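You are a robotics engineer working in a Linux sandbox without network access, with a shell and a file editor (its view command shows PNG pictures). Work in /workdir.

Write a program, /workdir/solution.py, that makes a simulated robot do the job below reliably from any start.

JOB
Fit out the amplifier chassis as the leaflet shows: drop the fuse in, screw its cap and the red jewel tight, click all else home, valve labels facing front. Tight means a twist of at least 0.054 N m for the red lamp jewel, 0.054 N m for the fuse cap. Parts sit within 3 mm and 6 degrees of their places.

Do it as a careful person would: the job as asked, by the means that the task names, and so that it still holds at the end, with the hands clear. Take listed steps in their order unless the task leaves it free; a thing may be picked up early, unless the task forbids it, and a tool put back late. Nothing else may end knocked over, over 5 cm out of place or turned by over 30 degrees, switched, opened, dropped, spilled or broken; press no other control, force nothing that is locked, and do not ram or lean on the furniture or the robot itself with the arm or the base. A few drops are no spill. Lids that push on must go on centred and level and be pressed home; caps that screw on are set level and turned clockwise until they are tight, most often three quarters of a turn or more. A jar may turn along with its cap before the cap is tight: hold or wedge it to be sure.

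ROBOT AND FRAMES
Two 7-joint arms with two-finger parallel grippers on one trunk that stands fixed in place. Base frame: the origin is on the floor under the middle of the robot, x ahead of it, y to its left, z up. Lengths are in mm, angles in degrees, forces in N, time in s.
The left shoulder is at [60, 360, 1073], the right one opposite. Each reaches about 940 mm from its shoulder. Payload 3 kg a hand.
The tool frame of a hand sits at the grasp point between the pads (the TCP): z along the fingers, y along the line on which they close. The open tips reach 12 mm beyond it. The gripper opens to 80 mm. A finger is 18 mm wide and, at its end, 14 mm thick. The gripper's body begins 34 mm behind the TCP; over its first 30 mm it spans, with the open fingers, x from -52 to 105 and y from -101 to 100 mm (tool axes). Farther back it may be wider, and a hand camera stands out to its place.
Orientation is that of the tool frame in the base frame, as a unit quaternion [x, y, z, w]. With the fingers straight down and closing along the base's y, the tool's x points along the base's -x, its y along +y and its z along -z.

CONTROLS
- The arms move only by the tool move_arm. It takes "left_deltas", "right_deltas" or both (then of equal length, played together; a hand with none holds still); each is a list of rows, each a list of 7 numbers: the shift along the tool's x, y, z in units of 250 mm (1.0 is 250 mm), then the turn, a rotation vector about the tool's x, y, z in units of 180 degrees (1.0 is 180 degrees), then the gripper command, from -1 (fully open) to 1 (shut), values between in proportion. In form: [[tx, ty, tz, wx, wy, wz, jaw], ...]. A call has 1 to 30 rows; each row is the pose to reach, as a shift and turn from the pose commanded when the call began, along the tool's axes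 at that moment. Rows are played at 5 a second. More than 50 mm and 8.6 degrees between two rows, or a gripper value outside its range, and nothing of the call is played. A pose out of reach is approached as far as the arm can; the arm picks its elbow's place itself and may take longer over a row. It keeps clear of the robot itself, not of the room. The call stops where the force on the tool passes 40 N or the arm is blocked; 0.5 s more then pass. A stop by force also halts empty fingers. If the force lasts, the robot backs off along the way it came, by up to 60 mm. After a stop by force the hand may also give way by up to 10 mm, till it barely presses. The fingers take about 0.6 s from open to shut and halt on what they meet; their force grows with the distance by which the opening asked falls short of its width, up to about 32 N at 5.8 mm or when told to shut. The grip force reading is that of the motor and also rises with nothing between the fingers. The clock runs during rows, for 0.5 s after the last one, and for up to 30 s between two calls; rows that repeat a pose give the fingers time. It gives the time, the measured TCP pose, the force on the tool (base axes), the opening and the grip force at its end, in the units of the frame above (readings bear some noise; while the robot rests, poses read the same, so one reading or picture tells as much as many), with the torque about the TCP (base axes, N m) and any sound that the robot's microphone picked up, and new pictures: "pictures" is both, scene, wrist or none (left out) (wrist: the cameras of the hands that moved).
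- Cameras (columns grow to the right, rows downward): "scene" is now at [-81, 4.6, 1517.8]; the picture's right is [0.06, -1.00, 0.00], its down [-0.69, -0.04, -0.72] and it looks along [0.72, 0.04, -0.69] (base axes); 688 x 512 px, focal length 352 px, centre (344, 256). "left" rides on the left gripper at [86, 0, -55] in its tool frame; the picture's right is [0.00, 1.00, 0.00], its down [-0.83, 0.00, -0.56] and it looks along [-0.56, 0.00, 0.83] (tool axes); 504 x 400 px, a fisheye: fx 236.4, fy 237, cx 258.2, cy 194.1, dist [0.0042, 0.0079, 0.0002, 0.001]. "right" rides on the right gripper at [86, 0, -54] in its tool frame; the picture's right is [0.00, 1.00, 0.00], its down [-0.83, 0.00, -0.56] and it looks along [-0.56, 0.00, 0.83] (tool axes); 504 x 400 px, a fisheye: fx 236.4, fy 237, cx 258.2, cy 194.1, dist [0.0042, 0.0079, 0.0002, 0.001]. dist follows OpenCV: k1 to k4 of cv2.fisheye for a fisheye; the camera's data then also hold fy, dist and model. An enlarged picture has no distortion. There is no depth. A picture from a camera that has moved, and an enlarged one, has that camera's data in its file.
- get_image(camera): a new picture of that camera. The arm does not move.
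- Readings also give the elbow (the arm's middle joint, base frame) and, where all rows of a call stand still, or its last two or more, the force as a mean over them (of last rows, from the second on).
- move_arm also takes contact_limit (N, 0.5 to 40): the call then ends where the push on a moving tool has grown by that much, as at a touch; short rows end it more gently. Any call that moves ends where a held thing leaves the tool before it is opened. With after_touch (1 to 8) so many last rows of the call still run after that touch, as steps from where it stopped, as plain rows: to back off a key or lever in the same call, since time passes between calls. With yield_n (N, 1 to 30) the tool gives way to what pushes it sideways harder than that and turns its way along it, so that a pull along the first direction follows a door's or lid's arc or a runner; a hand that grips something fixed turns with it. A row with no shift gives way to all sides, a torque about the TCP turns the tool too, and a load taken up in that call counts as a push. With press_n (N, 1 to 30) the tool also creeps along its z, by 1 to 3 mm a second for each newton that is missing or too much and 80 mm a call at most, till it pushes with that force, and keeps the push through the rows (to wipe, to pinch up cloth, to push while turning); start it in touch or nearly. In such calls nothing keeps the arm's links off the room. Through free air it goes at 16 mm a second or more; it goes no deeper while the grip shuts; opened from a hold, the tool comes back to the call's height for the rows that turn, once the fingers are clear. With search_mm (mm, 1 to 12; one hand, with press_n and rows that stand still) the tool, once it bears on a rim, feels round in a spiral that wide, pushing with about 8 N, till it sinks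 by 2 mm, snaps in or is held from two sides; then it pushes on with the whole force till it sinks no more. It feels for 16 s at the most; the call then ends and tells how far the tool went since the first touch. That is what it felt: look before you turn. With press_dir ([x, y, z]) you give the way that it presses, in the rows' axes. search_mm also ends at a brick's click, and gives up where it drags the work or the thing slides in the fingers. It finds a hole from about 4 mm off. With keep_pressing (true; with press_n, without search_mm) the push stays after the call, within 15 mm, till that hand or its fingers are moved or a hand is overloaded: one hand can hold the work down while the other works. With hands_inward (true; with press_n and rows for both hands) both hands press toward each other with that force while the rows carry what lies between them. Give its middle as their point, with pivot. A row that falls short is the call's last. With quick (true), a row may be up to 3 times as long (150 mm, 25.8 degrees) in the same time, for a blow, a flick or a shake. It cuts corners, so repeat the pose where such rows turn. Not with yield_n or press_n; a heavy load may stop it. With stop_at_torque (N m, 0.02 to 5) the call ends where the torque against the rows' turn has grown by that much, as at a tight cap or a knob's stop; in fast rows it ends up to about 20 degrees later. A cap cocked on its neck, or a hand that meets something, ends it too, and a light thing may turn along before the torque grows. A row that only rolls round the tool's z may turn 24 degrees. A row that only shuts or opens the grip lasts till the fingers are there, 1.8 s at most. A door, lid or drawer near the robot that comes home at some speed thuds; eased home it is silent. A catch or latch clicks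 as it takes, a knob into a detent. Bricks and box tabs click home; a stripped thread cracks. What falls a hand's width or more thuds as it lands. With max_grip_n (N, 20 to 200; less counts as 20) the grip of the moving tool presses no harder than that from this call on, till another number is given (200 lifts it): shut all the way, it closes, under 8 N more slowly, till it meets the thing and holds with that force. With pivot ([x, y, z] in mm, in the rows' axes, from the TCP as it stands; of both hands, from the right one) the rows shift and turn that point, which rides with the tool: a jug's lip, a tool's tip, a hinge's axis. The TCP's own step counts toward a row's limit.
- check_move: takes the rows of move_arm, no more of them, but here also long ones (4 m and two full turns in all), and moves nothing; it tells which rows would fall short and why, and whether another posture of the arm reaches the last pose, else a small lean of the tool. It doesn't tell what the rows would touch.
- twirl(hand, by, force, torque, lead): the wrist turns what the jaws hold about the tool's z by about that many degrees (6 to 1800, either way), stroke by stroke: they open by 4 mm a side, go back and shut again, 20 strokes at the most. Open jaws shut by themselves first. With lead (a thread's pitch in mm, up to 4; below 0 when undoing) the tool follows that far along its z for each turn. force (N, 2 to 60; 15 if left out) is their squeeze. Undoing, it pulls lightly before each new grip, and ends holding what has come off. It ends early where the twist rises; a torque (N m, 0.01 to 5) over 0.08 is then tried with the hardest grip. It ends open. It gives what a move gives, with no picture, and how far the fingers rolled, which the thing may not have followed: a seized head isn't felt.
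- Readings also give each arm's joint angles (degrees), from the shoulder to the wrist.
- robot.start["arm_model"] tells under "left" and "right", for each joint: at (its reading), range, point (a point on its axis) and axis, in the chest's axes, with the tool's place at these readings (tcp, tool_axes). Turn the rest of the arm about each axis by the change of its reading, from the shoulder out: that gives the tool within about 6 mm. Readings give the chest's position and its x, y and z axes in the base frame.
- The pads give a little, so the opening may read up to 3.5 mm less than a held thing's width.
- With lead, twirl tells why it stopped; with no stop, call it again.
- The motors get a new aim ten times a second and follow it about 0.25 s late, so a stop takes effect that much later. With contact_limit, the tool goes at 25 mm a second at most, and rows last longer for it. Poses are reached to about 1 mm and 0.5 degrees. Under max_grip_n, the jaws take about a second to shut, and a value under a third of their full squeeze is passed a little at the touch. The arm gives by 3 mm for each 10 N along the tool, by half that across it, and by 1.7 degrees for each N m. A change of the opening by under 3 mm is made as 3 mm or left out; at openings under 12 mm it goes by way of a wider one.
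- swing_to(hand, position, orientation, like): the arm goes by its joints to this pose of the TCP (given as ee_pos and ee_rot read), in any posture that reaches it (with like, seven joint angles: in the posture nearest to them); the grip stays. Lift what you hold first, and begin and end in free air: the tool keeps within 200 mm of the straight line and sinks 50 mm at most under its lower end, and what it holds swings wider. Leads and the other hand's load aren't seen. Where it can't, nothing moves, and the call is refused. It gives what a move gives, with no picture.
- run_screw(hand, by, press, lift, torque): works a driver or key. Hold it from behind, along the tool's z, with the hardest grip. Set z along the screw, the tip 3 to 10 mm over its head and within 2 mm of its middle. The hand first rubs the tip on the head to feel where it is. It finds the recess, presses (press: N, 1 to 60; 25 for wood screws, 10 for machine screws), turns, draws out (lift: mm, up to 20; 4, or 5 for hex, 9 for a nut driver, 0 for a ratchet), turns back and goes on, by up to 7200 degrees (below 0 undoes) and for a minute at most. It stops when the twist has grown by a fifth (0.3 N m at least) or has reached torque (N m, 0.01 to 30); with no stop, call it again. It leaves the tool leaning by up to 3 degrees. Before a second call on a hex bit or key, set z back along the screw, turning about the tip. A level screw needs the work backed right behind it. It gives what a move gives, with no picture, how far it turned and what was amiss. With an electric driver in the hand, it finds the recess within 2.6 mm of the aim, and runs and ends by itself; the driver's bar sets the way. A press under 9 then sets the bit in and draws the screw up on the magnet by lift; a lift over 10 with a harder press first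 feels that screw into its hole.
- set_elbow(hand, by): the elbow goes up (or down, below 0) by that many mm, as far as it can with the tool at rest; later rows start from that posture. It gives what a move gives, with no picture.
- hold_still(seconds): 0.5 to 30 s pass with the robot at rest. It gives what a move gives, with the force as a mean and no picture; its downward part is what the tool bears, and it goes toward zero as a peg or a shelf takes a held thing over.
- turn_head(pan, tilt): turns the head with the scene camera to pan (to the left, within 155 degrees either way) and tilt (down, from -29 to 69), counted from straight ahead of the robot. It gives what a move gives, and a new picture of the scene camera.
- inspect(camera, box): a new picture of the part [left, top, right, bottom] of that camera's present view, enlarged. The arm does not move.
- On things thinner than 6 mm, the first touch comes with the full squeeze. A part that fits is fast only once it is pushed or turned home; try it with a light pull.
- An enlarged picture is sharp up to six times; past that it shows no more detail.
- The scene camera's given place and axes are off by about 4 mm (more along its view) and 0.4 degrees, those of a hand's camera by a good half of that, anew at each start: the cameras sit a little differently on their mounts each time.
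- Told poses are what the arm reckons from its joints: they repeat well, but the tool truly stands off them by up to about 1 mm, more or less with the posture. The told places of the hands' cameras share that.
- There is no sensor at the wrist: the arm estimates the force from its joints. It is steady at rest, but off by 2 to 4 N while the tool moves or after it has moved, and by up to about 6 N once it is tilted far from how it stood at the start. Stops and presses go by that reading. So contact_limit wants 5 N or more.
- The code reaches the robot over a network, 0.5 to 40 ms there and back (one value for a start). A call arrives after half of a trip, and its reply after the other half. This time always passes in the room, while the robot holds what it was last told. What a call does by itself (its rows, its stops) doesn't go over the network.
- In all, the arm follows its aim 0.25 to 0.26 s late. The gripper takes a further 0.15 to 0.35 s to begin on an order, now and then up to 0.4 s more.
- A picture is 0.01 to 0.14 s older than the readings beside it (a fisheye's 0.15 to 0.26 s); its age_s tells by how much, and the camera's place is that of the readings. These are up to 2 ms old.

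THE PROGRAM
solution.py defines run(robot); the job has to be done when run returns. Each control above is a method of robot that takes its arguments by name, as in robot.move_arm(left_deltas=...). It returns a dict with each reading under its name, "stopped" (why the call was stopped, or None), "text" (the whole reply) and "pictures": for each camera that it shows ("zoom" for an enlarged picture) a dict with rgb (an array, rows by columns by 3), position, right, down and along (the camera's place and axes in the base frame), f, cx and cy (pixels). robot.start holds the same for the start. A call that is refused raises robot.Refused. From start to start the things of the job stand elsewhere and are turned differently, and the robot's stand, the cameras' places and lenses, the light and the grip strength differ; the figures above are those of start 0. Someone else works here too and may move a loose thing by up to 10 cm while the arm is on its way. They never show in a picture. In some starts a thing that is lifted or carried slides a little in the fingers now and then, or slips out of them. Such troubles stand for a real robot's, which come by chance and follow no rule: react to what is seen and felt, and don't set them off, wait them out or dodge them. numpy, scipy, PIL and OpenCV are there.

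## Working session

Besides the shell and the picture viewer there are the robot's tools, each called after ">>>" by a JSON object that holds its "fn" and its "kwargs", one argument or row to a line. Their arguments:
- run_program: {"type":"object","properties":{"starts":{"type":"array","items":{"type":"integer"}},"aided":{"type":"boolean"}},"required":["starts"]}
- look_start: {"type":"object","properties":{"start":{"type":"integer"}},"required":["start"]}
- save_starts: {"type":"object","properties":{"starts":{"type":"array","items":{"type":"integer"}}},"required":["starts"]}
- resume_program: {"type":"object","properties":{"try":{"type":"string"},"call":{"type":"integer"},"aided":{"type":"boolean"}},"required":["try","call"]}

Start 0 reads:
time_s: 0.0
left_ee_pos: [587.6, 310.7, 1075.3]
left_ee_rot: [0.0, 1.0, 0.0, 0.0]
left_wrist_force: [0.0, 0.0, 0.0]
left_wrist_torque: [0.0, 0.0, 0.0]
left_opening: 79.9
left_grip_force: 0.1
left_joint angles: [4.4, -3.1, 1.0, 121.6, 0.0, 61.5, 5.3]
left_elbow: [124.9, 353.8, 1393.1]
right_ee_pos: [588.1, -213.4, 1071.9]
right_ee_rot: [0.0, 1.0, 0.0, 0.0]
right_wrist_force: [0.0, 0.0, 0.0]
right_wrist_torque: [0.0, 0.0, 0.0]
right_opening: 79.9
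right_grip_force: 0.0
right_joint angles: [11.2, 0.0, 4.3, 118.4, 0.0, 61.6, 15.5]
right_elbow: [140.1, -338.0, 1388.9]
chest position: [-0.1, -0.0, 1073.0]
chest axes: [[1.0, 0.0004, 0.0], [-0.0004, 1.0, 0.0], [0.0, 0.0, 1.0]]
head pan, tilt: [3.2, 43.9]
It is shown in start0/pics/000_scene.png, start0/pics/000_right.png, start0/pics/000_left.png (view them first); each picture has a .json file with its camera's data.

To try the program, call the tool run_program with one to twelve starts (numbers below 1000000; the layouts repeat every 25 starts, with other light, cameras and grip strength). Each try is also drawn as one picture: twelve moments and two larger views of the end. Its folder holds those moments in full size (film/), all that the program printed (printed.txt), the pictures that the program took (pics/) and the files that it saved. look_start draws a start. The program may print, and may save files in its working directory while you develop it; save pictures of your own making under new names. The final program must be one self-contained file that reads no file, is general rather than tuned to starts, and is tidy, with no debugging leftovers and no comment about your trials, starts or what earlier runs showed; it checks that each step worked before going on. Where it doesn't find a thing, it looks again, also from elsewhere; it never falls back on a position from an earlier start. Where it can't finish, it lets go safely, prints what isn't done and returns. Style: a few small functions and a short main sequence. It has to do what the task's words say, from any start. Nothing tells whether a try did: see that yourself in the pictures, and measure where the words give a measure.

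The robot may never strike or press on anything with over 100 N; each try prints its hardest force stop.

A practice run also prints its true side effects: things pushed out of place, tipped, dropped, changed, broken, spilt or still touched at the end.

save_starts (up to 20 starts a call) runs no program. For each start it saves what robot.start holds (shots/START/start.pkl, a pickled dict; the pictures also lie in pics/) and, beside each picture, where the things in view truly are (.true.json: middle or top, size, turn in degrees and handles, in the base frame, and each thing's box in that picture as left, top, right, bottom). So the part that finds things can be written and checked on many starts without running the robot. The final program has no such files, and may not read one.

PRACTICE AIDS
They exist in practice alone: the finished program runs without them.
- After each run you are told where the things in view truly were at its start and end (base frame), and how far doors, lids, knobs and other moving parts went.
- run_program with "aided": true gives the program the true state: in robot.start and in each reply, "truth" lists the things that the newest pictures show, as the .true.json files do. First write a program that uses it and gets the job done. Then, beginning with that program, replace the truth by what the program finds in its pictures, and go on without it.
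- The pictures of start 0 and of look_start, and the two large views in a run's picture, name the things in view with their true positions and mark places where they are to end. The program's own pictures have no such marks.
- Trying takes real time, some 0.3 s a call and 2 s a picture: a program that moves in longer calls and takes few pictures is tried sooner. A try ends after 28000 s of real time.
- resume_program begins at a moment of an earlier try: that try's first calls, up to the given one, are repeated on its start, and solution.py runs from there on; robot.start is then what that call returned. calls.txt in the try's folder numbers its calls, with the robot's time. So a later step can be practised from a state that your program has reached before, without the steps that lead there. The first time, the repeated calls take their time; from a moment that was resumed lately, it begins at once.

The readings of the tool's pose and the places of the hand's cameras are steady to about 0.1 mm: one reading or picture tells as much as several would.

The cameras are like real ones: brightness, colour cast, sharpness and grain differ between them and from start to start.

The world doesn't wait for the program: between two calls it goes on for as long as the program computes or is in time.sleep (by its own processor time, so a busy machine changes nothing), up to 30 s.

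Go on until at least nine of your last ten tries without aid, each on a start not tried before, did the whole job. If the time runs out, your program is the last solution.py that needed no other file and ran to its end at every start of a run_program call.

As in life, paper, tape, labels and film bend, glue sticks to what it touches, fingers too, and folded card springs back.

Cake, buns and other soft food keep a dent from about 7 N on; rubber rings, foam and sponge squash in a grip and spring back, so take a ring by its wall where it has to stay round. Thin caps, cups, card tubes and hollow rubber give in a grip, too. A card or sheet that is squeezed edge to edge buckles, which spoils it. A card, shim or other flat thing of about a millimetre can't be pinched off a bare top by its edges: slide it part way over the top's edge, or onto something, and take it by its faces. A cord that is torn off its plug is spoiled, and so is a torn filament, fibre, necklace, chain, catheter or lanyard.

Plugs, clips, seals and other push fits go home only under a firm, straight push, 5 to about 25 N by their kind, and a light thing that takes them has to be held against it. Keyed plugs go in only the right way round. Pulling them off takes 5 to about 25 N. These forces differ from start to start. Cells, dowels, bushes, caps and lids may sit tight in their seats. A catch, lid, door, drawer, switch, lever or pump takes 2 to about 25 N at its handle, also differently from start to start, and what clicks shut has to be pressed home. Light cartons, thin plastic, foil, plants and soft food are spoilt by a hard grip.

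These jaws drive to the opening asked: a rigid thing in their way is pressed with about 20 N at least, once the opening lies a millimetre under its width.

```bash
cd /workdir; ls -laR . | head -50; cat start0/pics/*.json | head -150
```

```text
.:
total 16
drwxr-xr-x  4 agent agent 4096 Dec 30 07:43 .
drwxr-xr-x 22 root  root  4096 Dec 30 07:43 ..
drwxr-xr-x  2 agent agent 4096 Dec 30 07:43 pics
drwxr-xr-x  3 agent agent 4096 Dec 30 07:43 start0

./pics:
total 8
drwxr-xr-x 2 agent agent 4096 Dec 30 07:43 .
drwxr-xr-x 4 agent agent 4096 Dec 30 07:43 ..

./start0:
total 12
drwxr-xr-x 3 agent agent 4096 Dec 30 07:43 .
drwxr-xr-x 4 agent agent 4096 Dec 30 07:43 ..
drwxr-xr-x 2 agent agent 4096 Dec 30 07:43 pics

./start0/pics:
total 1196
drwxr-xr-x 2 agent agent   4096 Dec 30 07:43 .
drwxr-xr-x 3 agent agent   4096 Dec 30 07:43 ..
-rw-r--r-- 1 agent agent    267 Jan  1  1970 000_left.json
-rw-r--r-- 1 agent agent 330291 Jan  1  1970 000_left.png
-rw-r--r-- 1 agent agent    268 Jan  1  1970 000_right.json
-rw-r--r-- 1 agent agent 297923 Jan  1  1970 000_right.png
-rw-r--r-- 1 agent agent    192 Jan  1  1970 000_scene.json
-rw-r--r-- 1 agent agent 573034 Jan  1  1970 000_scene.png
{"position": [502.9, 309.8, 1130.7], "right": [-0.0006, 1.0, 0.001], "down": [0.8272, -0.0001, 0.5619], "along": [0.5619, 0.0011, -0.8272], "f": 236.4, "cx": 258.2, "cy": 194.1, "fy": 237.0, "dist": [0.0042, 0.0079, 0.0002, 0.001], "model": "fisheye", "age_s": 0.167}{"position": [501.7, -213.2, 1127.0], "right": [-0.0007, 1.0, 0.0007], "down": [0.8273, 0.0002, 0.5618], "along": [0.5618, 0.0011, -0.8273], "f": 236.4, "cx": 258.2, "cy": 194.1, "fy": 237.0, "dist": [0.0042, 0.0079, 0.0002, 0.001], "model": "fisheye", "age_s": 0.241}{"position": [-81.0, 4.6, 1517.8], "right": [0.0561, -0.9984, 0.0], "down":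 [-0.6917, -0.0388, -0.7211], "along": [0.72, 0.0404, -0.6928], "f": 351.7, "cx": 344.0, "cy": 256.0, "age_s": 0.036}
```

View /workdir/start0/pics/000_scene.png

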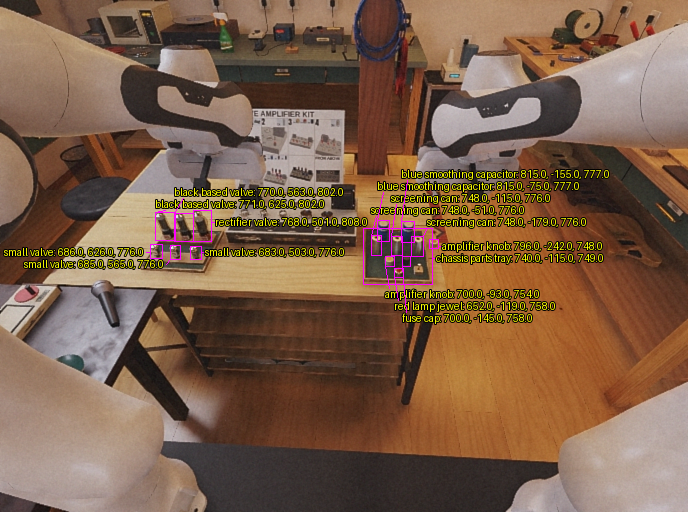

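View /workdir/start0/pics/000_right.png

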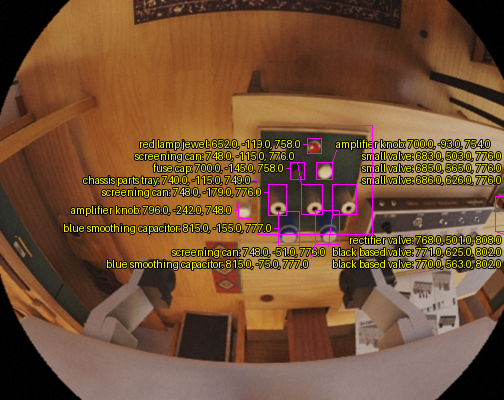

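View /workdir/start0/pics/000_left.png

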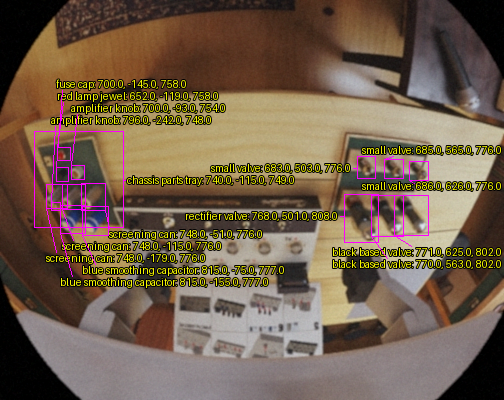

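>>> {"fn": "save_starts", "kwargs": {
  "starts": [0,1,2,3,4,5,6,7,8,9,10,11,12,13,14,15,16,17,18,19]
}}

```text
shots/0: start.pkl, pics/000_scene.true.json, pics/000_right.true.json, pics/000_left.true.json
shots/1: start.pkl, pics/000_scene.true.json, pics/000_right.true.json, pics/000_left.true.json
shots/2: start.pkl, pics/000_scene.true.json, pics/000_right.true.json, pics/000_left.true.json
shots/3: start.pkl, pics/000_scene.true.json, pics/000_right.true.json, pics/000_left.true.json
shots/4: start.pkl, pics/000_scene.true.json, pics/000_right.true.json, pics/000_left.true.json
shots/5: start.pkl, pics/000_scene.true.json, pics/000_right.true.json, pics/000_left.true.json
shots/6: start.pkl, pics/000_scene.true.json, pics/000_right.true.json, pics/000_left.true.json
shots/7: start.pkl, pics/000_scene.true.json, pics/000_right.true.json, pics/000_left.true.json
shots/8: start.pkl, pics/000_scene.true.json, pics/000_right.true.json, pics/000_left.true.json
shots/9: start.pkl, pics/000_scene.true.json, pics/000_right.true.json, pics/000_left.true.json
shots/10: start.pkl, pics/000_scene.true.json, pics/000_right.true.json, pics/000_left.true.json
shots/11: start.pkl, pics/000_scene.true.json, pics/000_right.true.json, pics/000_left.true.json
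shots/12: start.pkl, pics/000_scene.true.json, pics/000_right.true.json, pics/000_left.true.json
shots/13: start.pkl, pics/000_scene.true.json, pics/000_right.true.json, pics/000_left.true.json
shots/14: start.pkl, pics/000_scene.true.json, pics/000_right.true.json, pics/000_left.true.json
shots/15: start.pkl, pics/000_scene.true.json, pics/000_right.true.json, pics/000_left.true.json
shots/16: start.pkl, pics/000_scene.true.json, pics/000_right.true.json, pics/000_left.true.json
shots/17: start.pkl, pics/000_scene.true.json, pics/000_right.true.json, pics/000_left.true.json
shots/18: start.pkl, pics/000_scene.true.json, pics/000_right.true.json, pics/000_left.true.json
shots/19: start.pkl, pics/000_scene.true.json, pics/000_right.true.json, pics/000_left.true.json
```

```bash
cd /workdir; nproc; free -g; python3 -c "import sys,numpy,scipy,cv2,PIL;print(sys.version,numpy.__version__,scipy.__version__,cv2.__version__)"; pip list 2>/dev/null | head -60
```

```text
2
               total        used        free      shared  buff/cache   available
Mem:               3           0           3           0           0           3
Swap:              0           0           0
3.13.15 (main, Aug  5 2026, 12:25:43) [GCC 15.3.0] 2.3.5 1.16.1 4.12.0
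```

```bash
cd /workdir; ls -R shots/0; cat shots/0/pics/000_scene.true.json; echo; python3 -c "
import pickle
s=pickle.load(open('shots/0/start.pkl','rb'))
for k,v in s.items():
    if k=='pictures':
        for c,p in v.items(): print(c,{a:(b if a!='rgb' else b.shape) for a,b in p.items()})
    else: print(k,repr(v))
"
```

```text
shots/0:
pics
start.pkl

shots/0/pics:
000_left.json
000_left.png
000_left.true.json
000_right.json
000_right.png
000_right.true.json
000_scene.json
000_scene.png
000_scene.true.json
{"time_s": 0.0, "things": [{"name": "small valve", "centre": [686.0, 626.0, 776.0], "size": [21.0, 20.0, 56.0], "yaw": -91.0, "tilt": 0, "foot_top_z": [748.0, 804.0], "box": [150, 244, 162, 258]}, {"name": "small valve", "centre": [685.0, 565.0, 776.0], "size": [21.0, 20.0, 56.0], "yaw": -91.0, "tilt": 0, "foot_top_z": [748.0, 804.0], "box": [170, 245, 180, 259]}, {"name": "small valve", "centre": [683.0, 503.0, 776.0], "size": [21.0, 20.0, 56.0], "yaw": -91.0, "tilt": 0, "foot_top_z": [748.0, 804.0], "box": [190, 246, 201, 259]}, {"name": "black based valve", "centre": [771.0, 625.0, 802.0], "size": [33.0, 32.0, 108.0], "yaw": -91.0, "tilt": 0, "foot_top_z": [748.0, 856.0], "box": [155, 212, 175, 240]}, {"name": "black based valve", "centre": [770.0, 563.0, 802.0], "size": [33.0, 32.0, 108.0], "yaw": -91.0, "tilt": 0, "foot_top_z": [748.0, 856.0], "box": [174, 213, 193, 241]}, {"name": "rectifier valve", "centre": [768.0, 501.0, 808.0], "size": [44.0, 43.0, 121.0], "yaw": -91.0, "tilt": 0, "foot_top_z": [748.0, 869.0], "box": [193, 210, 211, 241]}, {"name": "screening can", "centre": [748.0, -51.0, 776.0], "size": [29.0, 29.0, 60.0], "yaw": -90.0, "tilt": 0, "foot_top_z": [746.0, 806.0], "box": [371, 235, 381, 255]}, {"name": "screening can", "centre": [748.0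, -115.0, 776.0], "size": [29.0, 29.0, 60.0], "yaw": -90.0, "tilt": 0, "foot_top_z": [746.0, 806.0], "box": [391, 236, 402, 255]}, {"name": "screening can", "centre": [748.0, -179.0, 776.0], "size": [29.0, 29.0, 60.0], "yaw": -90.0, "tilt": 0, "foot_top_z": [746.0, 806.0], "box": [411, 236, 423, 256]}, {"name": "blue smoothing capacitor", "centre": [815.0, -75.0, 777.0], "size": [35.0, 35.0, 63.0], "yaw": -90.0, "tilt": 0, "foot_top_z": [746.0, 809.0], "box": [377, 220, 389, 241]}, {"name": "blue smoothing capacitor", "centre": [815.0, -155.0, 777.0], "size": [35.0, 35.0, 63.0], "yaw": -90.0, "tilt": 0, "foot_top_z": [746.0, 809.0], "box": [401, 221, 414, 242]}, {"name": "amplifier knob", "centre": [796.0, -242.0, 748.0], "size": [27.0, 27.0, 17.0], "yaw": 106.0, "tilt": 0, "foot_top_z": [740.0, 757.0], "box": [429, 239, 438, 248]}, {"name": "amplifier knob", "centre": [700.0, -93.0, 754.0], "size": [27.0, 27.0, 17.0], "yaw": -90.0, "tilt": 0, "foot_top_z": [746.0, 763.0], "box": [385, 256, 394, 266]}, {"name": "red lamp jewel", "centre": [652.0, -119.0, 758.0], "size": [23.0, 23.0, 24.0], "yaw": -90.0, "tilt": 0, "foot_top_z": [746.0, 769.0], "box": [394, 268, 403, 277]}, {"name": "fuse cap", "centre": [700.0, -145.0, 758.0], "size": [21.0, 21.0, 24.0], "yaw": -90.0, "tilt": 0, "foot_top_z": [746.0, 770.0], "box": [402, 256, 410, 266]}, {"name": "chassis parts tray", "centre": [740.0, -115.0, 749.0], "size": [200.0, 235.0, 18.0], "yaw": -90.0, "tilt": 0, "foot_top_z": [740.0, 758.0], "box": [363, 228, 432, 284]}]}
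stopped None
text 'time_s: 0.0\nleft_ee_pos: [587.6, 310.7, 1075.3]\nleft_ee_rot: [0.0, 1.0, 0.0, 0.0]\nleft_wrist_force: [0.0, 0.0, 0.0]\nleft_wrist_torque: [0.0, 0.0, 0.0]\nleft_opening: 79.9\nleft_grip_force: 0.1\nleft_joint angles: [4.4, -3.1, 1.0, 121.6, 0.0, 61.5, 5.3]\nleft_elbow: [124.9, 353.8, 1393.1]\nright_ee_pos: [588.1, -213.4, 1071.9]\nright_ee_rot: [0.0, 1.0, 0.0, 0.0]\nright_wrist_force: [0.0, 0.0, 0.0]\nright_wrist_torque: [0.0, 0.0, 0.0]\nright_opening: 79.9\nright_grip_force: 0.0\nright_joint angles: [11.2, 0.0, 4.3, 118.4, 0.0, 61.6, 15.5]\nright_elbow: [140.1, -338.0, 1388.9]\nchest position: [-0.1, -0.0, 1073.0]\nchest axes: [[1.0, 0.0004, 0.0], [-0.0004, 1.0, 0.0], [0.0, 0.0, 1.0]]\nhead pan, tilt: [3.2, 43.9]'
time_s 0.0
left_ee_pos [587.6, 310.7, 1075.3]
left_ee_rot [0.0, 1.0, 0.0, 0.0]
left_wrist_force [0.0, 0.0, 0.0]
left_wrist_torque [0.0, 0.0, 0.0]
left_opening 79.9
left_grip_force 0.1
left_joint angles [4.4, -3.1, 1.0, 121.6, 0.0, 61.5, 5.3]
left_elbow [124.9, 353.8, 1393.1]
right_ee_pos [588.1, -213.4, 1071.9]
right_ee_rot [0.0, 1.0, 0.0, 0.0]
right_wrist_force [0.0, 0.0, 0.0]
right_wrist_torque [0.0, 0.0, 0.0]
right_opening 79.9
right_grip_force 0.0
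right_joint angles [11.2, 0.0, 4.3, 118.4, 0.0, 61.6, 15.5]
right_elbow [140.1, -338.0, 1388.9]
chest position [-0.1, -0.0, 1073.0]
chest axes [[1.0, 0.0004, 0.0], [-0.0004, 1.0, 0.0], [0.0, 0.0, 1.0]]
head pan, tilt [3.2, 43.9]
scene {'position': array([ -81. ,    4.6, 1517.8]), 'right': array([ 0.0561, -0.9984,  0.    ]), 'down': array([-0.6917, -0.0388, -0.7211]), 'along': array([ 0.72  ,  0.0404, -0.6928]), 'f': 351.7, 'cx': 344.0, 'cy': 256.0, 'age_s': 0.036, 'rgb': (512, 688, 3)}
right {'position': array([ 501.7, -213.2, 1127. ]), 'right': array([-7.e-04,  1.e+00,  7.e-04]), 'down': array([8.273e-01, 2.000e-04, 5.618e-01]), 'along': array([ 0.5618,  0.0011, -0.8273]), 'f': 236.4, 'cx': 258.2, 'cy': 194.1, 'fy': 237.0, 'dist': array([0.0042, 0.0079, 0.0002, 0.001 ]), 'model': 'fisheye', 'age_s': 0.241, 'rgb': (400, 504, 3)}
left {'position': array([ 502.9,  309.8, 1130.7]), 'right': array([-6.e-04,  1.e+00,  1.e-03]), 'down': array([ 8.272e-01, -1.000e-04,  5.619e-01]), 'along': array([ 0.5619,  0.0011, -0.8272]), 'f': 236.4, 'cx': 258.2, 'cy': 194.1, 'fy': 237.0, 'dist': array([0.0042, 0.0079, 0.0002, 0.001 ]), 'model': 'fisheye', 'age_s': 0.167, 'rgb': (400, 504, 3)}
arm_model {'left': {'at': [4.38, -3.13, 0.98, 121.63, 0.04, 61.49, 5.34], 'range': [[-164.0, 164.0], [-99.0, 99.0], [-164.0, 164.0], [6.0, 174.0], [-164.0, 164.0], [-33.0, 179.0], [-209.0, 119.0]], 'point': [[60.0, 360.0, 0.0], [60.0, 360.0, 0.0], [42.8, 361.3, 315.5], [124.8, 353.6, 320.0], [500.0, 318.5, 209.3], [500.0, 318.5, 209.3], [587.6, 310.3, 102.3]], 'axis': [[0.0, 0.0, -1.0], [0.0764, 0.9971, 0.0], [0.0545, -0.0042, -0.9985], [0.0935, 0.9956, 0.0009], [-0.875, 0.0817, 0.4772], [0.0931, 0.9957, 0.0003], [-0.0002, -0.0003, 1.0]], 'slides': [False, False, False, False, False, False, False], 'tcp':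 [587.6, 310.4, 2.3], 'tool_axes': [[-1.0, 0.0001, -0.0002], [0.0001, 1.0, 0.0003], [0.0002, 0.0003, -1.0]]}, 'right': {'at': [11.17, 0.04, 4.31, 118.36, -0.02, 61.58, 15.49], 'range': [[-164.0, 164.0], [-99.0, 99.0], [-164.0, 164.0], [6.0, 174.0], [-164.0, 164.0], [-33.0, 179.0], [-209.0, 119.0]], 'point': [[60.0, -360.0, 0.0], [60.0, -360.0, 0.0], [60.2, -360.0, 316.0], [139.7, -337.9, 315.9], [503.1, -237.2, 205.9], [503.1, -237.2, 205.9], [587.9, -213.7, 98.9]], 'axis': [[0.0, 0.0, 1.0], [-0.1938, 0.981, 0.0], [0.0007, 0.0001, 1.0], [-0.267, 0.9637, 0.0001], [0.8477, 0.2349, -0.4757], [-0.2672, 0.9637, -0.0002], [0.0003, -0.0001, -1.0]], 'slides': [False, False, False, False, False, False, False], 'tcp': [587.9, -213.8, -1.1], 'tool_axes': [[-1.0, -0.0001, -0.0003], [-0.0001, 1.0, -0.0001], [0.0003, -0.0001, -1.0]]}}
```

>>> {"fn": "save_starts", "kwargs": {
  "starts": [20,21,22,23,24]
}}

```text
shots/20: start.pkl, pics/000_scene.true.json, pics/000_right.true.json, pics/000_left.true.json
shots/21: start.pkl, pics/000_scene.true.json, pics/000_right.true.json, pics/000_left.true.json
shots/22: start.pkl, pics/000_scene.true.json, pics/000_right.true.json, pics/000_left.true.json
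shots/23: start.pkl, pics/000_scene.true.json, pics/000_right.true.json, pics/000_left.true.json
shots/24: start.pkl, pics/000_scene.true.json, pics/000_right.true.json, pics/000_left.true.json
```

```bash
cd /workdir; mkdir -p dev; cat > dev/mont.py <<'E'
import pickle,numpy as np,cv2,json
from PIL import Image
for g in range(0,25,9):
    ims=[]
    for s in range(g,min(g+9,25)):
        d=pickle.load(open(f'shots/{s}/start.pkl','rb'))
        im=d['pictures']['scene']['rgb'].copy()
        cv2.putText(im,str(s),(10,30),0,1,(255,255,0),2)
        ims.append(im)
    while len(ims)<9: ims.append(ims[0]*0)
    Image.fromarray(np.vstack([np.hstack(ims[i:i+3]) for i in (0,3,6)])).save(f'dev/m{g}.png')
for s in range(25):
    d=pickle.load(open(f'shots/{s}/start.pkl','rb'))
    print('---',s,d['left_ee_pos'],d['right_ee_pos'],d['chest position'],d['head pan, tilt'])
    seen={}
    for c in ('scene','left','right'):
        for t in json.load(open(f'shots/{s}/pics/000_{c}.true.json'))['things']:
            seen[(t['name'],tuple(t['centre']))]=t
    for (n,c),t in sorted(seen.items()):
        if s<6: print('  ',n,c,t['size'],t['yaw'],t['tilt'],t['foot_top_z'],{k:v for k,v in t.items() if k not in('name','centre','size','yaw','tilt','foot_top_z','box')})
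E
python3 dev/mont.py
```

```text
--- 0 [587.6, 310.7, 1075.3] [588.1, -213.4, 1071.9] [-0.1, -0.0, 1073.0] [3.2, 43.9]
   amplifier knob (700.0, -93.0, 754.0) [27.0, 27.0, 17.0] -90.0 0 [746.0, 763.0] {}
   amplifier knob (796.0, -242.0, 748.0) [27.0, 27.0, 17.0] 106.0 0 [740.0, 757.0] {}
   black based valve (770.0, 563.0, 802.0) [33.0, 32.0, 108.0] -91.0 0 [748.0, 856.0] {}
   black based valve (771.0, 625.0, 802.0) [33.0, 32.0, 108.0] -91.0 0 [748.0, 856.0] {}
   blue smoothing capacitor (815.0, -155.0, 777.0) [35.0, 35.0, 63.0] -90.0 0 [746.0, 809.0] {}
   blue smoothing capacitor (815.0, -75.0, 777.0) [35.0, 35.0, 63.0] -90.0 0 [746.0, 809.0] {}
   chassis parts tray (740.0, -115.0, 749.0) [200.0, 235.0, 18.0] -90.0 0 [740.0, 758.0] {}
   fuse cap (700.0, -145.0, 758.0) [21.0, 21.0, 24.0] -90.0 0 [746.0, 770.0] {}
   rectifier valve (768.0, 501.0, 808.0) [44.0, 43.0, 121.0] -91.0 0 [748.0, 869.0] {}
   red lamp jewel (652.0, -119.0, 758.0) [23.0, 23.0, 24.0] -90.0 0 [746.0, 769.0] {}
   screening can (748.0, -179.0, 776.0) [29.0, 29.0, 60.0] -90.0 0 [746.0, 806.0] {}
   screening can (748.0, -115.0, 776.0) [29.0, 29.0, 60.0] -90.0 0 [746.0, 806.0] {}
   screening can (748.0, -51.0, 776.0) [29.0, 29.0, 60.0] -90.0 0 [746.0, 806.0] {}
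   small valve (683.0, 503.0, 776.0) [21.0, 20.0, 56.0] -91.0 0 [748.0, 804.0] {}
   small valve (685.0, 565.0, 776.0) [21.0, 20.0, 56.0] -91.0 0 [748.0, 804.0] {}
   small valve (686.0, 626.0, 776.0) [21.0, 20.0, 56.0] -91.0 0 [748.0, 804.0] {}
--- 1 [564.1, 320.1, 1091.4] [619.9, -179.8, 1094.8] [0.0, -0.2, 1073.1] [7.9, 41.9]
   amplifier knob (656.0, -91.0, 754.0) [27.0, 27.0, 17.0] -91.0 0 [746.0, 763.0] {}
   amplifier knob (780.0, -240.0, 748.0) [27.0, 27.0, 17.0] -117.0 0 [740.0, 757.0] {}
   black based valve (726.0, 634.0, 802.0) [33.0, 32.0, 108.0] -83.0 0 [748.0, 856.0] {}
   black based valve (733.0, 572.0, 802.0) [33.0, 32.0, 108.0] -83.0 0 [748.0, 856.0] {}
   blue smoothing capacitor (770.0, -154.0, 777.0) [35.0, 35.0, 63.0] -91.0 0 [746.0, 809.0] {}
   blue smoothing capacitor (771.0, -74.0, 777.0) [35.0, 35.0, 63.0] -91.0 0 [746.0, 809.0] {}
   chassis parts tray (695.0, -113.0, 749.0) [200.0, 235.0, 18.0] -91.0 0 [740.0, 758.0] {}
   fuse cap (655.0, -143.0, 758.0) [21.0, 21.0, 24.0] -91.0 0 [746.0, 770.0] {}
   rectifier valve (741.0, 511.0, 808.0) [44.0, 43.0, 121.0] -83.0 0 [748.0, 869.0] {}
   red lamp jewel (607.0, -116.0, 758.0) [23.0, 23.0, 24.0] -91.0 0 [746.0, 769.0] {}
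   screening can (702.0, -177.0, 776.0) [29.0, 29.0, 60.0] -91.0 0 [746.0, 806.0] {}
   screening can (703.0, -113.0, 776.0) [29.0, 29.0, 60.0] -91.0 0 [746.0, 806.0] {}
   screening can (704.0, -49.0, 776.0) [29.0, 29.0, 60.0] -91.0 0 [746.0, 806.0] {}
   small valve (641.0, 623.0, 776.0) [21.0, 20.0, 56.0] -83.0 0 [748.0, 804.0] {}
   small valve (649.0, 562.0, 776.0) [21.0, 20.0, 56.0] -83.0 0 [748.0, 804.0] {}
   small valve (656.0, 500.0, 776.0) [21.0, 20.0, 56.0] -83.0 0 [748.0, 804.0] {}
--- 2 [479.5, 194.1, 1103.6] [540.1, -203.8, 1083.1] [0.1, -0.0, 1072.9] [11.7, 35.3]
   amplifier knob (642.0, -110.0, 754.0) [27.0, 27.0, 17.0] -90.0 0 [746.0, 763.0] {}
   amplifier knob (687.0, -156.0, 754.0) [27.0, 27.0, 17.0] -90.0 0 [746.0, 763.0] {}
   black based valve (786.0, 509.0, 802.0) [33.0, 32.0, 108.0] -90.0 0 [748.0, 856.0] {}
   black based valve (787.0, 571.0, 802.0) [33.0, 32.0, 108.0] -90.0 0 [748.0, 856.0] {}
   blue smoothing capacitor (802.0, -219.0, 777.0) [35.0, 35.0, 63.0] -90.0 0 [746.0, 809.0] {}
   blue smoothing capacitor (802.0, -139.0, 777.0) [35.0, 35.0, 63.0] -90.0 0 [746.0, 809.0] {}
   chassis parts tray (727.0, -178.0, 749.0) [200.0, 235.0, 18.0] -90.0 0 [740.0, 758.0] {}
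   fuse cap (687.0, -208.0, 758.0) [21.0, 21.0, 24.0] -90.0 0 [746.0, 770.0] {}
   rectifier valve (786.0, 447.0, 808.0) [44.0, 43.0, 121.0] -90.0 0 [748.0, 869.0] {}
   red lamp jewel (639.0, -182.0, 758.0) [23.0, 23.0, 24.0] -90.0 0 [746.0, 769.0] {}
   screening can (735.0, -242.0, 776.0) [29.0, 29.0, 60.0] -90.0 0 [746.0, 806.0] {}
   screening can (735.0, -178.0, 776.0) [29.0, 29.0, 60.0] -90.0 0 [746.0, 806.0] {}
   screening can (735.0, -114.0, 776.0) [29.0, 29.0, 60.0] -90.0 0 [746.0, 806.0] {}
   small valve (701.0, 447.0, 776.0) [21.0, 20.0, 56.0] -90.0 0 [748.0, 804.0] {}
   small valve (701.0, 509.0, 776.0) [21.0, 20.0, 56.0] -90.0 0 [748.0, 804.0] {}
   small valve (702.0, 571.0, 776.0) [21.0, 20.0, 56.0] -90.0 0 [748.0, 804.0] {}
--- 3 [493.7, 213.9, 1096.9] [503.8, -132.0, 1048.7] [-0.1, -0.1, 1073.0] [11.4, 43.9]
   amplifier knob (598.0, -100.0, 754.0) [27.0, 27.0, 17.0] -92.0 0 [746.0, 763.0] {}
   amplifier knob (641.0, -148.0, 754.0) [27.0, 27.0, 17.0] -92.0 0 [746.0, 763.0] {}
   black based valve (732.0, 512.0, 802.0) [33.0, 32.0, 108.0] -93.0 0 [748.0, 856.0] {}
   black based valve (735.0, 574.0, 802.0) [33.0, 32.0, 108.0] -93.0 0 [748.0, 856.0] {}
   blue smoothing capacitor (753.0, -215.0, 777.0) [35.0, 35.0, 63.0] -92.0 0 [746.0, 809.0] {}
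   blue smoothing capacitor (756.0, -135.0, 777.0) [35.0, 35.0, 63.0] -92.0 0 [746.0, 809.0] {}
   chassis parts tray (680.0, -172.0, 749.0) [200.0, 235.0, 18.0] -92.0 0 [740.0, 758.0] {}
   fuse cap (639.0, -200.0, 758.0) [21.0, 21.0, 24.0] -92.0 0 [746.0, 770.0] {}
   rectifier valve (729.0, 450.0, 808.0) [44.0, 43.0, 121.0] -93.0 0 [748.0, 869.0] {}
   red lamp jewel (592.0, -172.0, 758.0) [23.0, 23.0, 24.0] -92.0 0 [746.0, 769.0] {}
   screening can (685.0, -236.0, 776.0) [29.0, 29.0, 60.0] -92.0 0 [746.0, 806.0] {}
   screening can (688.0, -172.0, 776.0) [29.0, 29.0, 60.0] -92.0 0 [746.0, 806.0] {}
   screening can (690.0, -108.0, 776.0) [29.0, 29.0, 60.0] -92.0 0 [746.0, 806.0] {}
   small valve (644.0, 454.0, 776.0) [21.0, 20.0, 56.0] -93.0 0 [748.0, 804.0] {}
   small valve (647.0, 516.0, 776.0) [21.0, 20.0, 56.0] -93.0 0 [748.0, 804.0] {}
   small valve (650.0, 578.0, 776.0) [21.0, 20.0, 56.0] -93.0 0 [748.0, 804.0] {}
--- 4 [567.1, 302.1, 1033.4] [642.0, -246.4, 1068.9] [0.0, 0.1, 1073.1] [6.2, 30.5]
   amplifier knob (650.0, -96.0, 754.0) [27.0, 27.0, 17.0] -91.0 0 [746.0, 763.0] {}
   amplifier knob (694.0, -143.0, 754.0) [27.0, 27.0, 17.0] -91.0 0 [746.0, 763.0] {}
   black based valve (766.0, 512.0, 802.0) [33.0, 32.0, 108.0] -93.0 0 [748.0, 856.0] {}
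   black based valve (769.0, 574.0, 802.0) [33.0, 32.0, 108.0] -93.0 0 [748.0, 856.0] {}
   blue smoothing capacitor (807.0, -208.0, 777.0) [35.0, 35.0, 63.0] -91.0 0 [746.0, 809.0] {}
   blue smoothing capacitor (809.0, -128.0, 777.0) [35.0, 35.0, 63.0] -91.0 0 [746.0, 809.0] {}
   cartridge fuse (657.0, -228.0, 762.0) [6.0, 6.0, 32.0] -91.0 0 [746.0, 778.0] {}
   fuse cap (693.0, -195.0, 758.0) [21.0, 21.0, 24.0] -91.0 0 [746.0, 770.0] {}
   rectifier valve (764.0, 450.0, 808.0) [44.0, 43.0, 121.0] -93.0 0 [748.0, 869.0] {}
   red lamp jewel (645.0, -168.0, 758.0) [23.0, 23.0, 24.0] -91.0 0 [746.0, 769.0] {}
   screening can (740.0, -230.0, 776.0) [29.0, 29.0, 60.0] -91.0 0 [746.0, 806.0] {}
   screening can (741.0, -166.0, 776.0) [29.0, 29.0, 60.0] -91.0 0 [746.0, 806.0] {}
   screening can (743.0, -102.0, 776.0) [29.0, 29.0, 60.0] -91.0 0 [746.0, 806.0] {}
   small valve (679.0, 454.0, 776.0) [21.0, 20.0, 56.0] -93.0 0 [748.0, 804.0] {}
   small valve (681.0, 516.0, 776.0) [21.0, 20.0, 56.0] -93.0 0 [748.0, 804.0] {}
   small valve (684.0, 578.0, 776.0) [21.0, 20.0, 56.0] -93.0 0 [748.0, 804.0] {}
--- 5 [597.5, 220.0, 1075.5] [546.0, -259.8, 1061.4] [-0.1, 0.0, 1072.9] [4.0, 39.9]
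   amplifier knob (683.0, -119.0, 754.0) [27.0, 27.0, 17.0] -91.0 0 [746.0, 763.0] {}
   amplifier knob (727.0, -166.0, 754.0) [27.0, 27.0, 17.0] -91.0 0 [746.0, 763.0] {}
   black based valve (811.0, 525.0, 802.0) [33.0, 32.0, 108.0] -92.0 0 [748.0, 856.0] {}
   black based valve (813.0, 587.0, 802.0) [33.0, 32.0, 108.0] -92.0 0 [748.0, 856.0] {}
   blue smoothing capacitor (841.0, -230.0, 777.0) [35.0, 35.0, 63.0] -91.0 0 [746.0, 809.0] {}
   blue smoothing capacitor (842.0, -150.0, 777.0) [35.0, 35.0, 63.0] -91.0 0 [746.0, 809.0] {}
   chassis parts tray (767.0, -189.0, 749.0) [200.0, 235.0, 18.0] -91.0 0 [740.0, 758.0] {}
   fuse cap (726.0, -218.0, 758.0) [21.0, 21.0, 24.0] -91.0 0 [746.0, 770.0] {}
   rectifier valve (809.0, 463.0, 808.0) [44.0, 43.0, 121.0] -92.0 0 [748.0, 869.0] {}
   red lamp jewel (679.0, -191.0, 758.0) [23.0, 23.0, 24.0] -91.0 0 [746.0, 769.0] {}
   screening can (773.0, -253.0, 776.0) [29.0, 29.0, 60.0] -91.0 0 [746.0, 806.0] {}
   screening can (775.0, -189.0, 776.0) [29.0, 29.0, 60.0] -91.0 0 [746.0, 806.0] {}
   screening can (776.0, -125.0, 776.0) [29.0, 29.0, 60.0] -91.0 0 [746.0, 806.0] {}
   small valve (724.0, 466.0, 776.0) [21.0, 20.0, 56.0] -92.0 0 [748.0, 804.0] {}
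   small valve (726.0, 528.0, 776.0) [21.0, 20.0, 56.0] -92.0 0 [748.0, 804.0] {}
   small valve (728.0, 590.0, 776.0) [21.0, 20.0, 56.0] -92.0 0 [748.0, 804.0] {}
--- 6 [512.0, 261.0, 1062.5] [537.1, -126.4, 1052.6] [-0.1, 0.0, 1072.8] [11.8, 37.9]
--- 7 [502.8, 291.3, 1011.1] [516.4, -121.4, 1101.3] [0.1, 0.2, 1072.9] [10.4, 43.1]
--- 8 [522.8, 267.6, 1101.6] [577.8, -148.0, 1110.3] [-0.1, 0.1, 1073.0] [11.6, 43.9]
--- 9 [582.0, 320.2, 1070.9] [609.1, -228.6, 1081.0] [0.0, -0.1, 1072.9] [8.1, 42.0]
--- 10 [459.7, 294.9, 1089.8] [622.0, -128.4, 1074.9] [0.0, 0.0, 1073.0] [14.8, 31.4]
--- 11 [588.6, 365.1, 1035.8] [548.6, -201.1, 1047.5] [0.2, 0.1, 1072.9] [11.1, 44.3]
--- 12 [455.1, 251.6, 1098.6] [542.5, -141.7, 1064.4] [0.0, -0.0, 1072.9] [5.4, 35.3]
--- 13 [458.5, 243.3, 1105.5] [535.6, -136.3, 1011.6] [-0.1, -0.0, 1073.1] [7.5, 42.5]
--- 14 [590.7, 240.2, 1042.0] [546.6, -154.8, 1064.9] [0.1, -0.1, 1072.9] [9.2, 41.0]
--- 15 [533.0, 333.4, 1109.8] [536.6, -202.2, 1101.5] [0.1, -0.1, 1073.1] [8.0, 42.0]
--- 16 [500.9, 261.3, 1029.0] [631.6, -244.9, 1064.2] [0.2, -0.1, 1072.9] [4.7, 39.0]
--- 17 [619.2, 286.2, 1090.2] [621.0, -199.3, 1041.4] [0.0, -0.2, 1073.3] [5.7, 38.9]
--- 18 [471.2, 269.0, 1027.1] [481.6, -61.7, 1031.9] [0.1, 0.0, 1072.9] [8.5, 41.6]
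--- 19 [478.9, 262.4, 1053.5] [499.5, -189.6, 1065.1] [0.1, 0.3, 1073.0] [10.2, 43.0]
--- 20 [550.2, 244.3, 1067.3] [551.3, -158.5, 1067.0] [0.1, 0.1, 1072.8] [7.3, 39.7]
--- 21 [537.6, 301.7, 1085.0] [636.1, -129.2, 1082.0] [-0.2, -0.1, 1073.1] [9.4, 40.7]
--- 22 [611.0, 294.1, 1111.2] [600.0, -104.5, 1110.3] [0.1, -0.0, 1073.1] [10.5, 41.9]
--- 23 [522.6, 254.4, 1111.1] [472.4, -228.6, 1036.8] [-0.1, -0.1, 1073.0] [0.7, 43.6]
--- 24 [574.3, 289.7, 1035.2] [573.0, -196.2, 1021.8] [0.0, -0.0, 1073.2] [7.2, 40.3]
```

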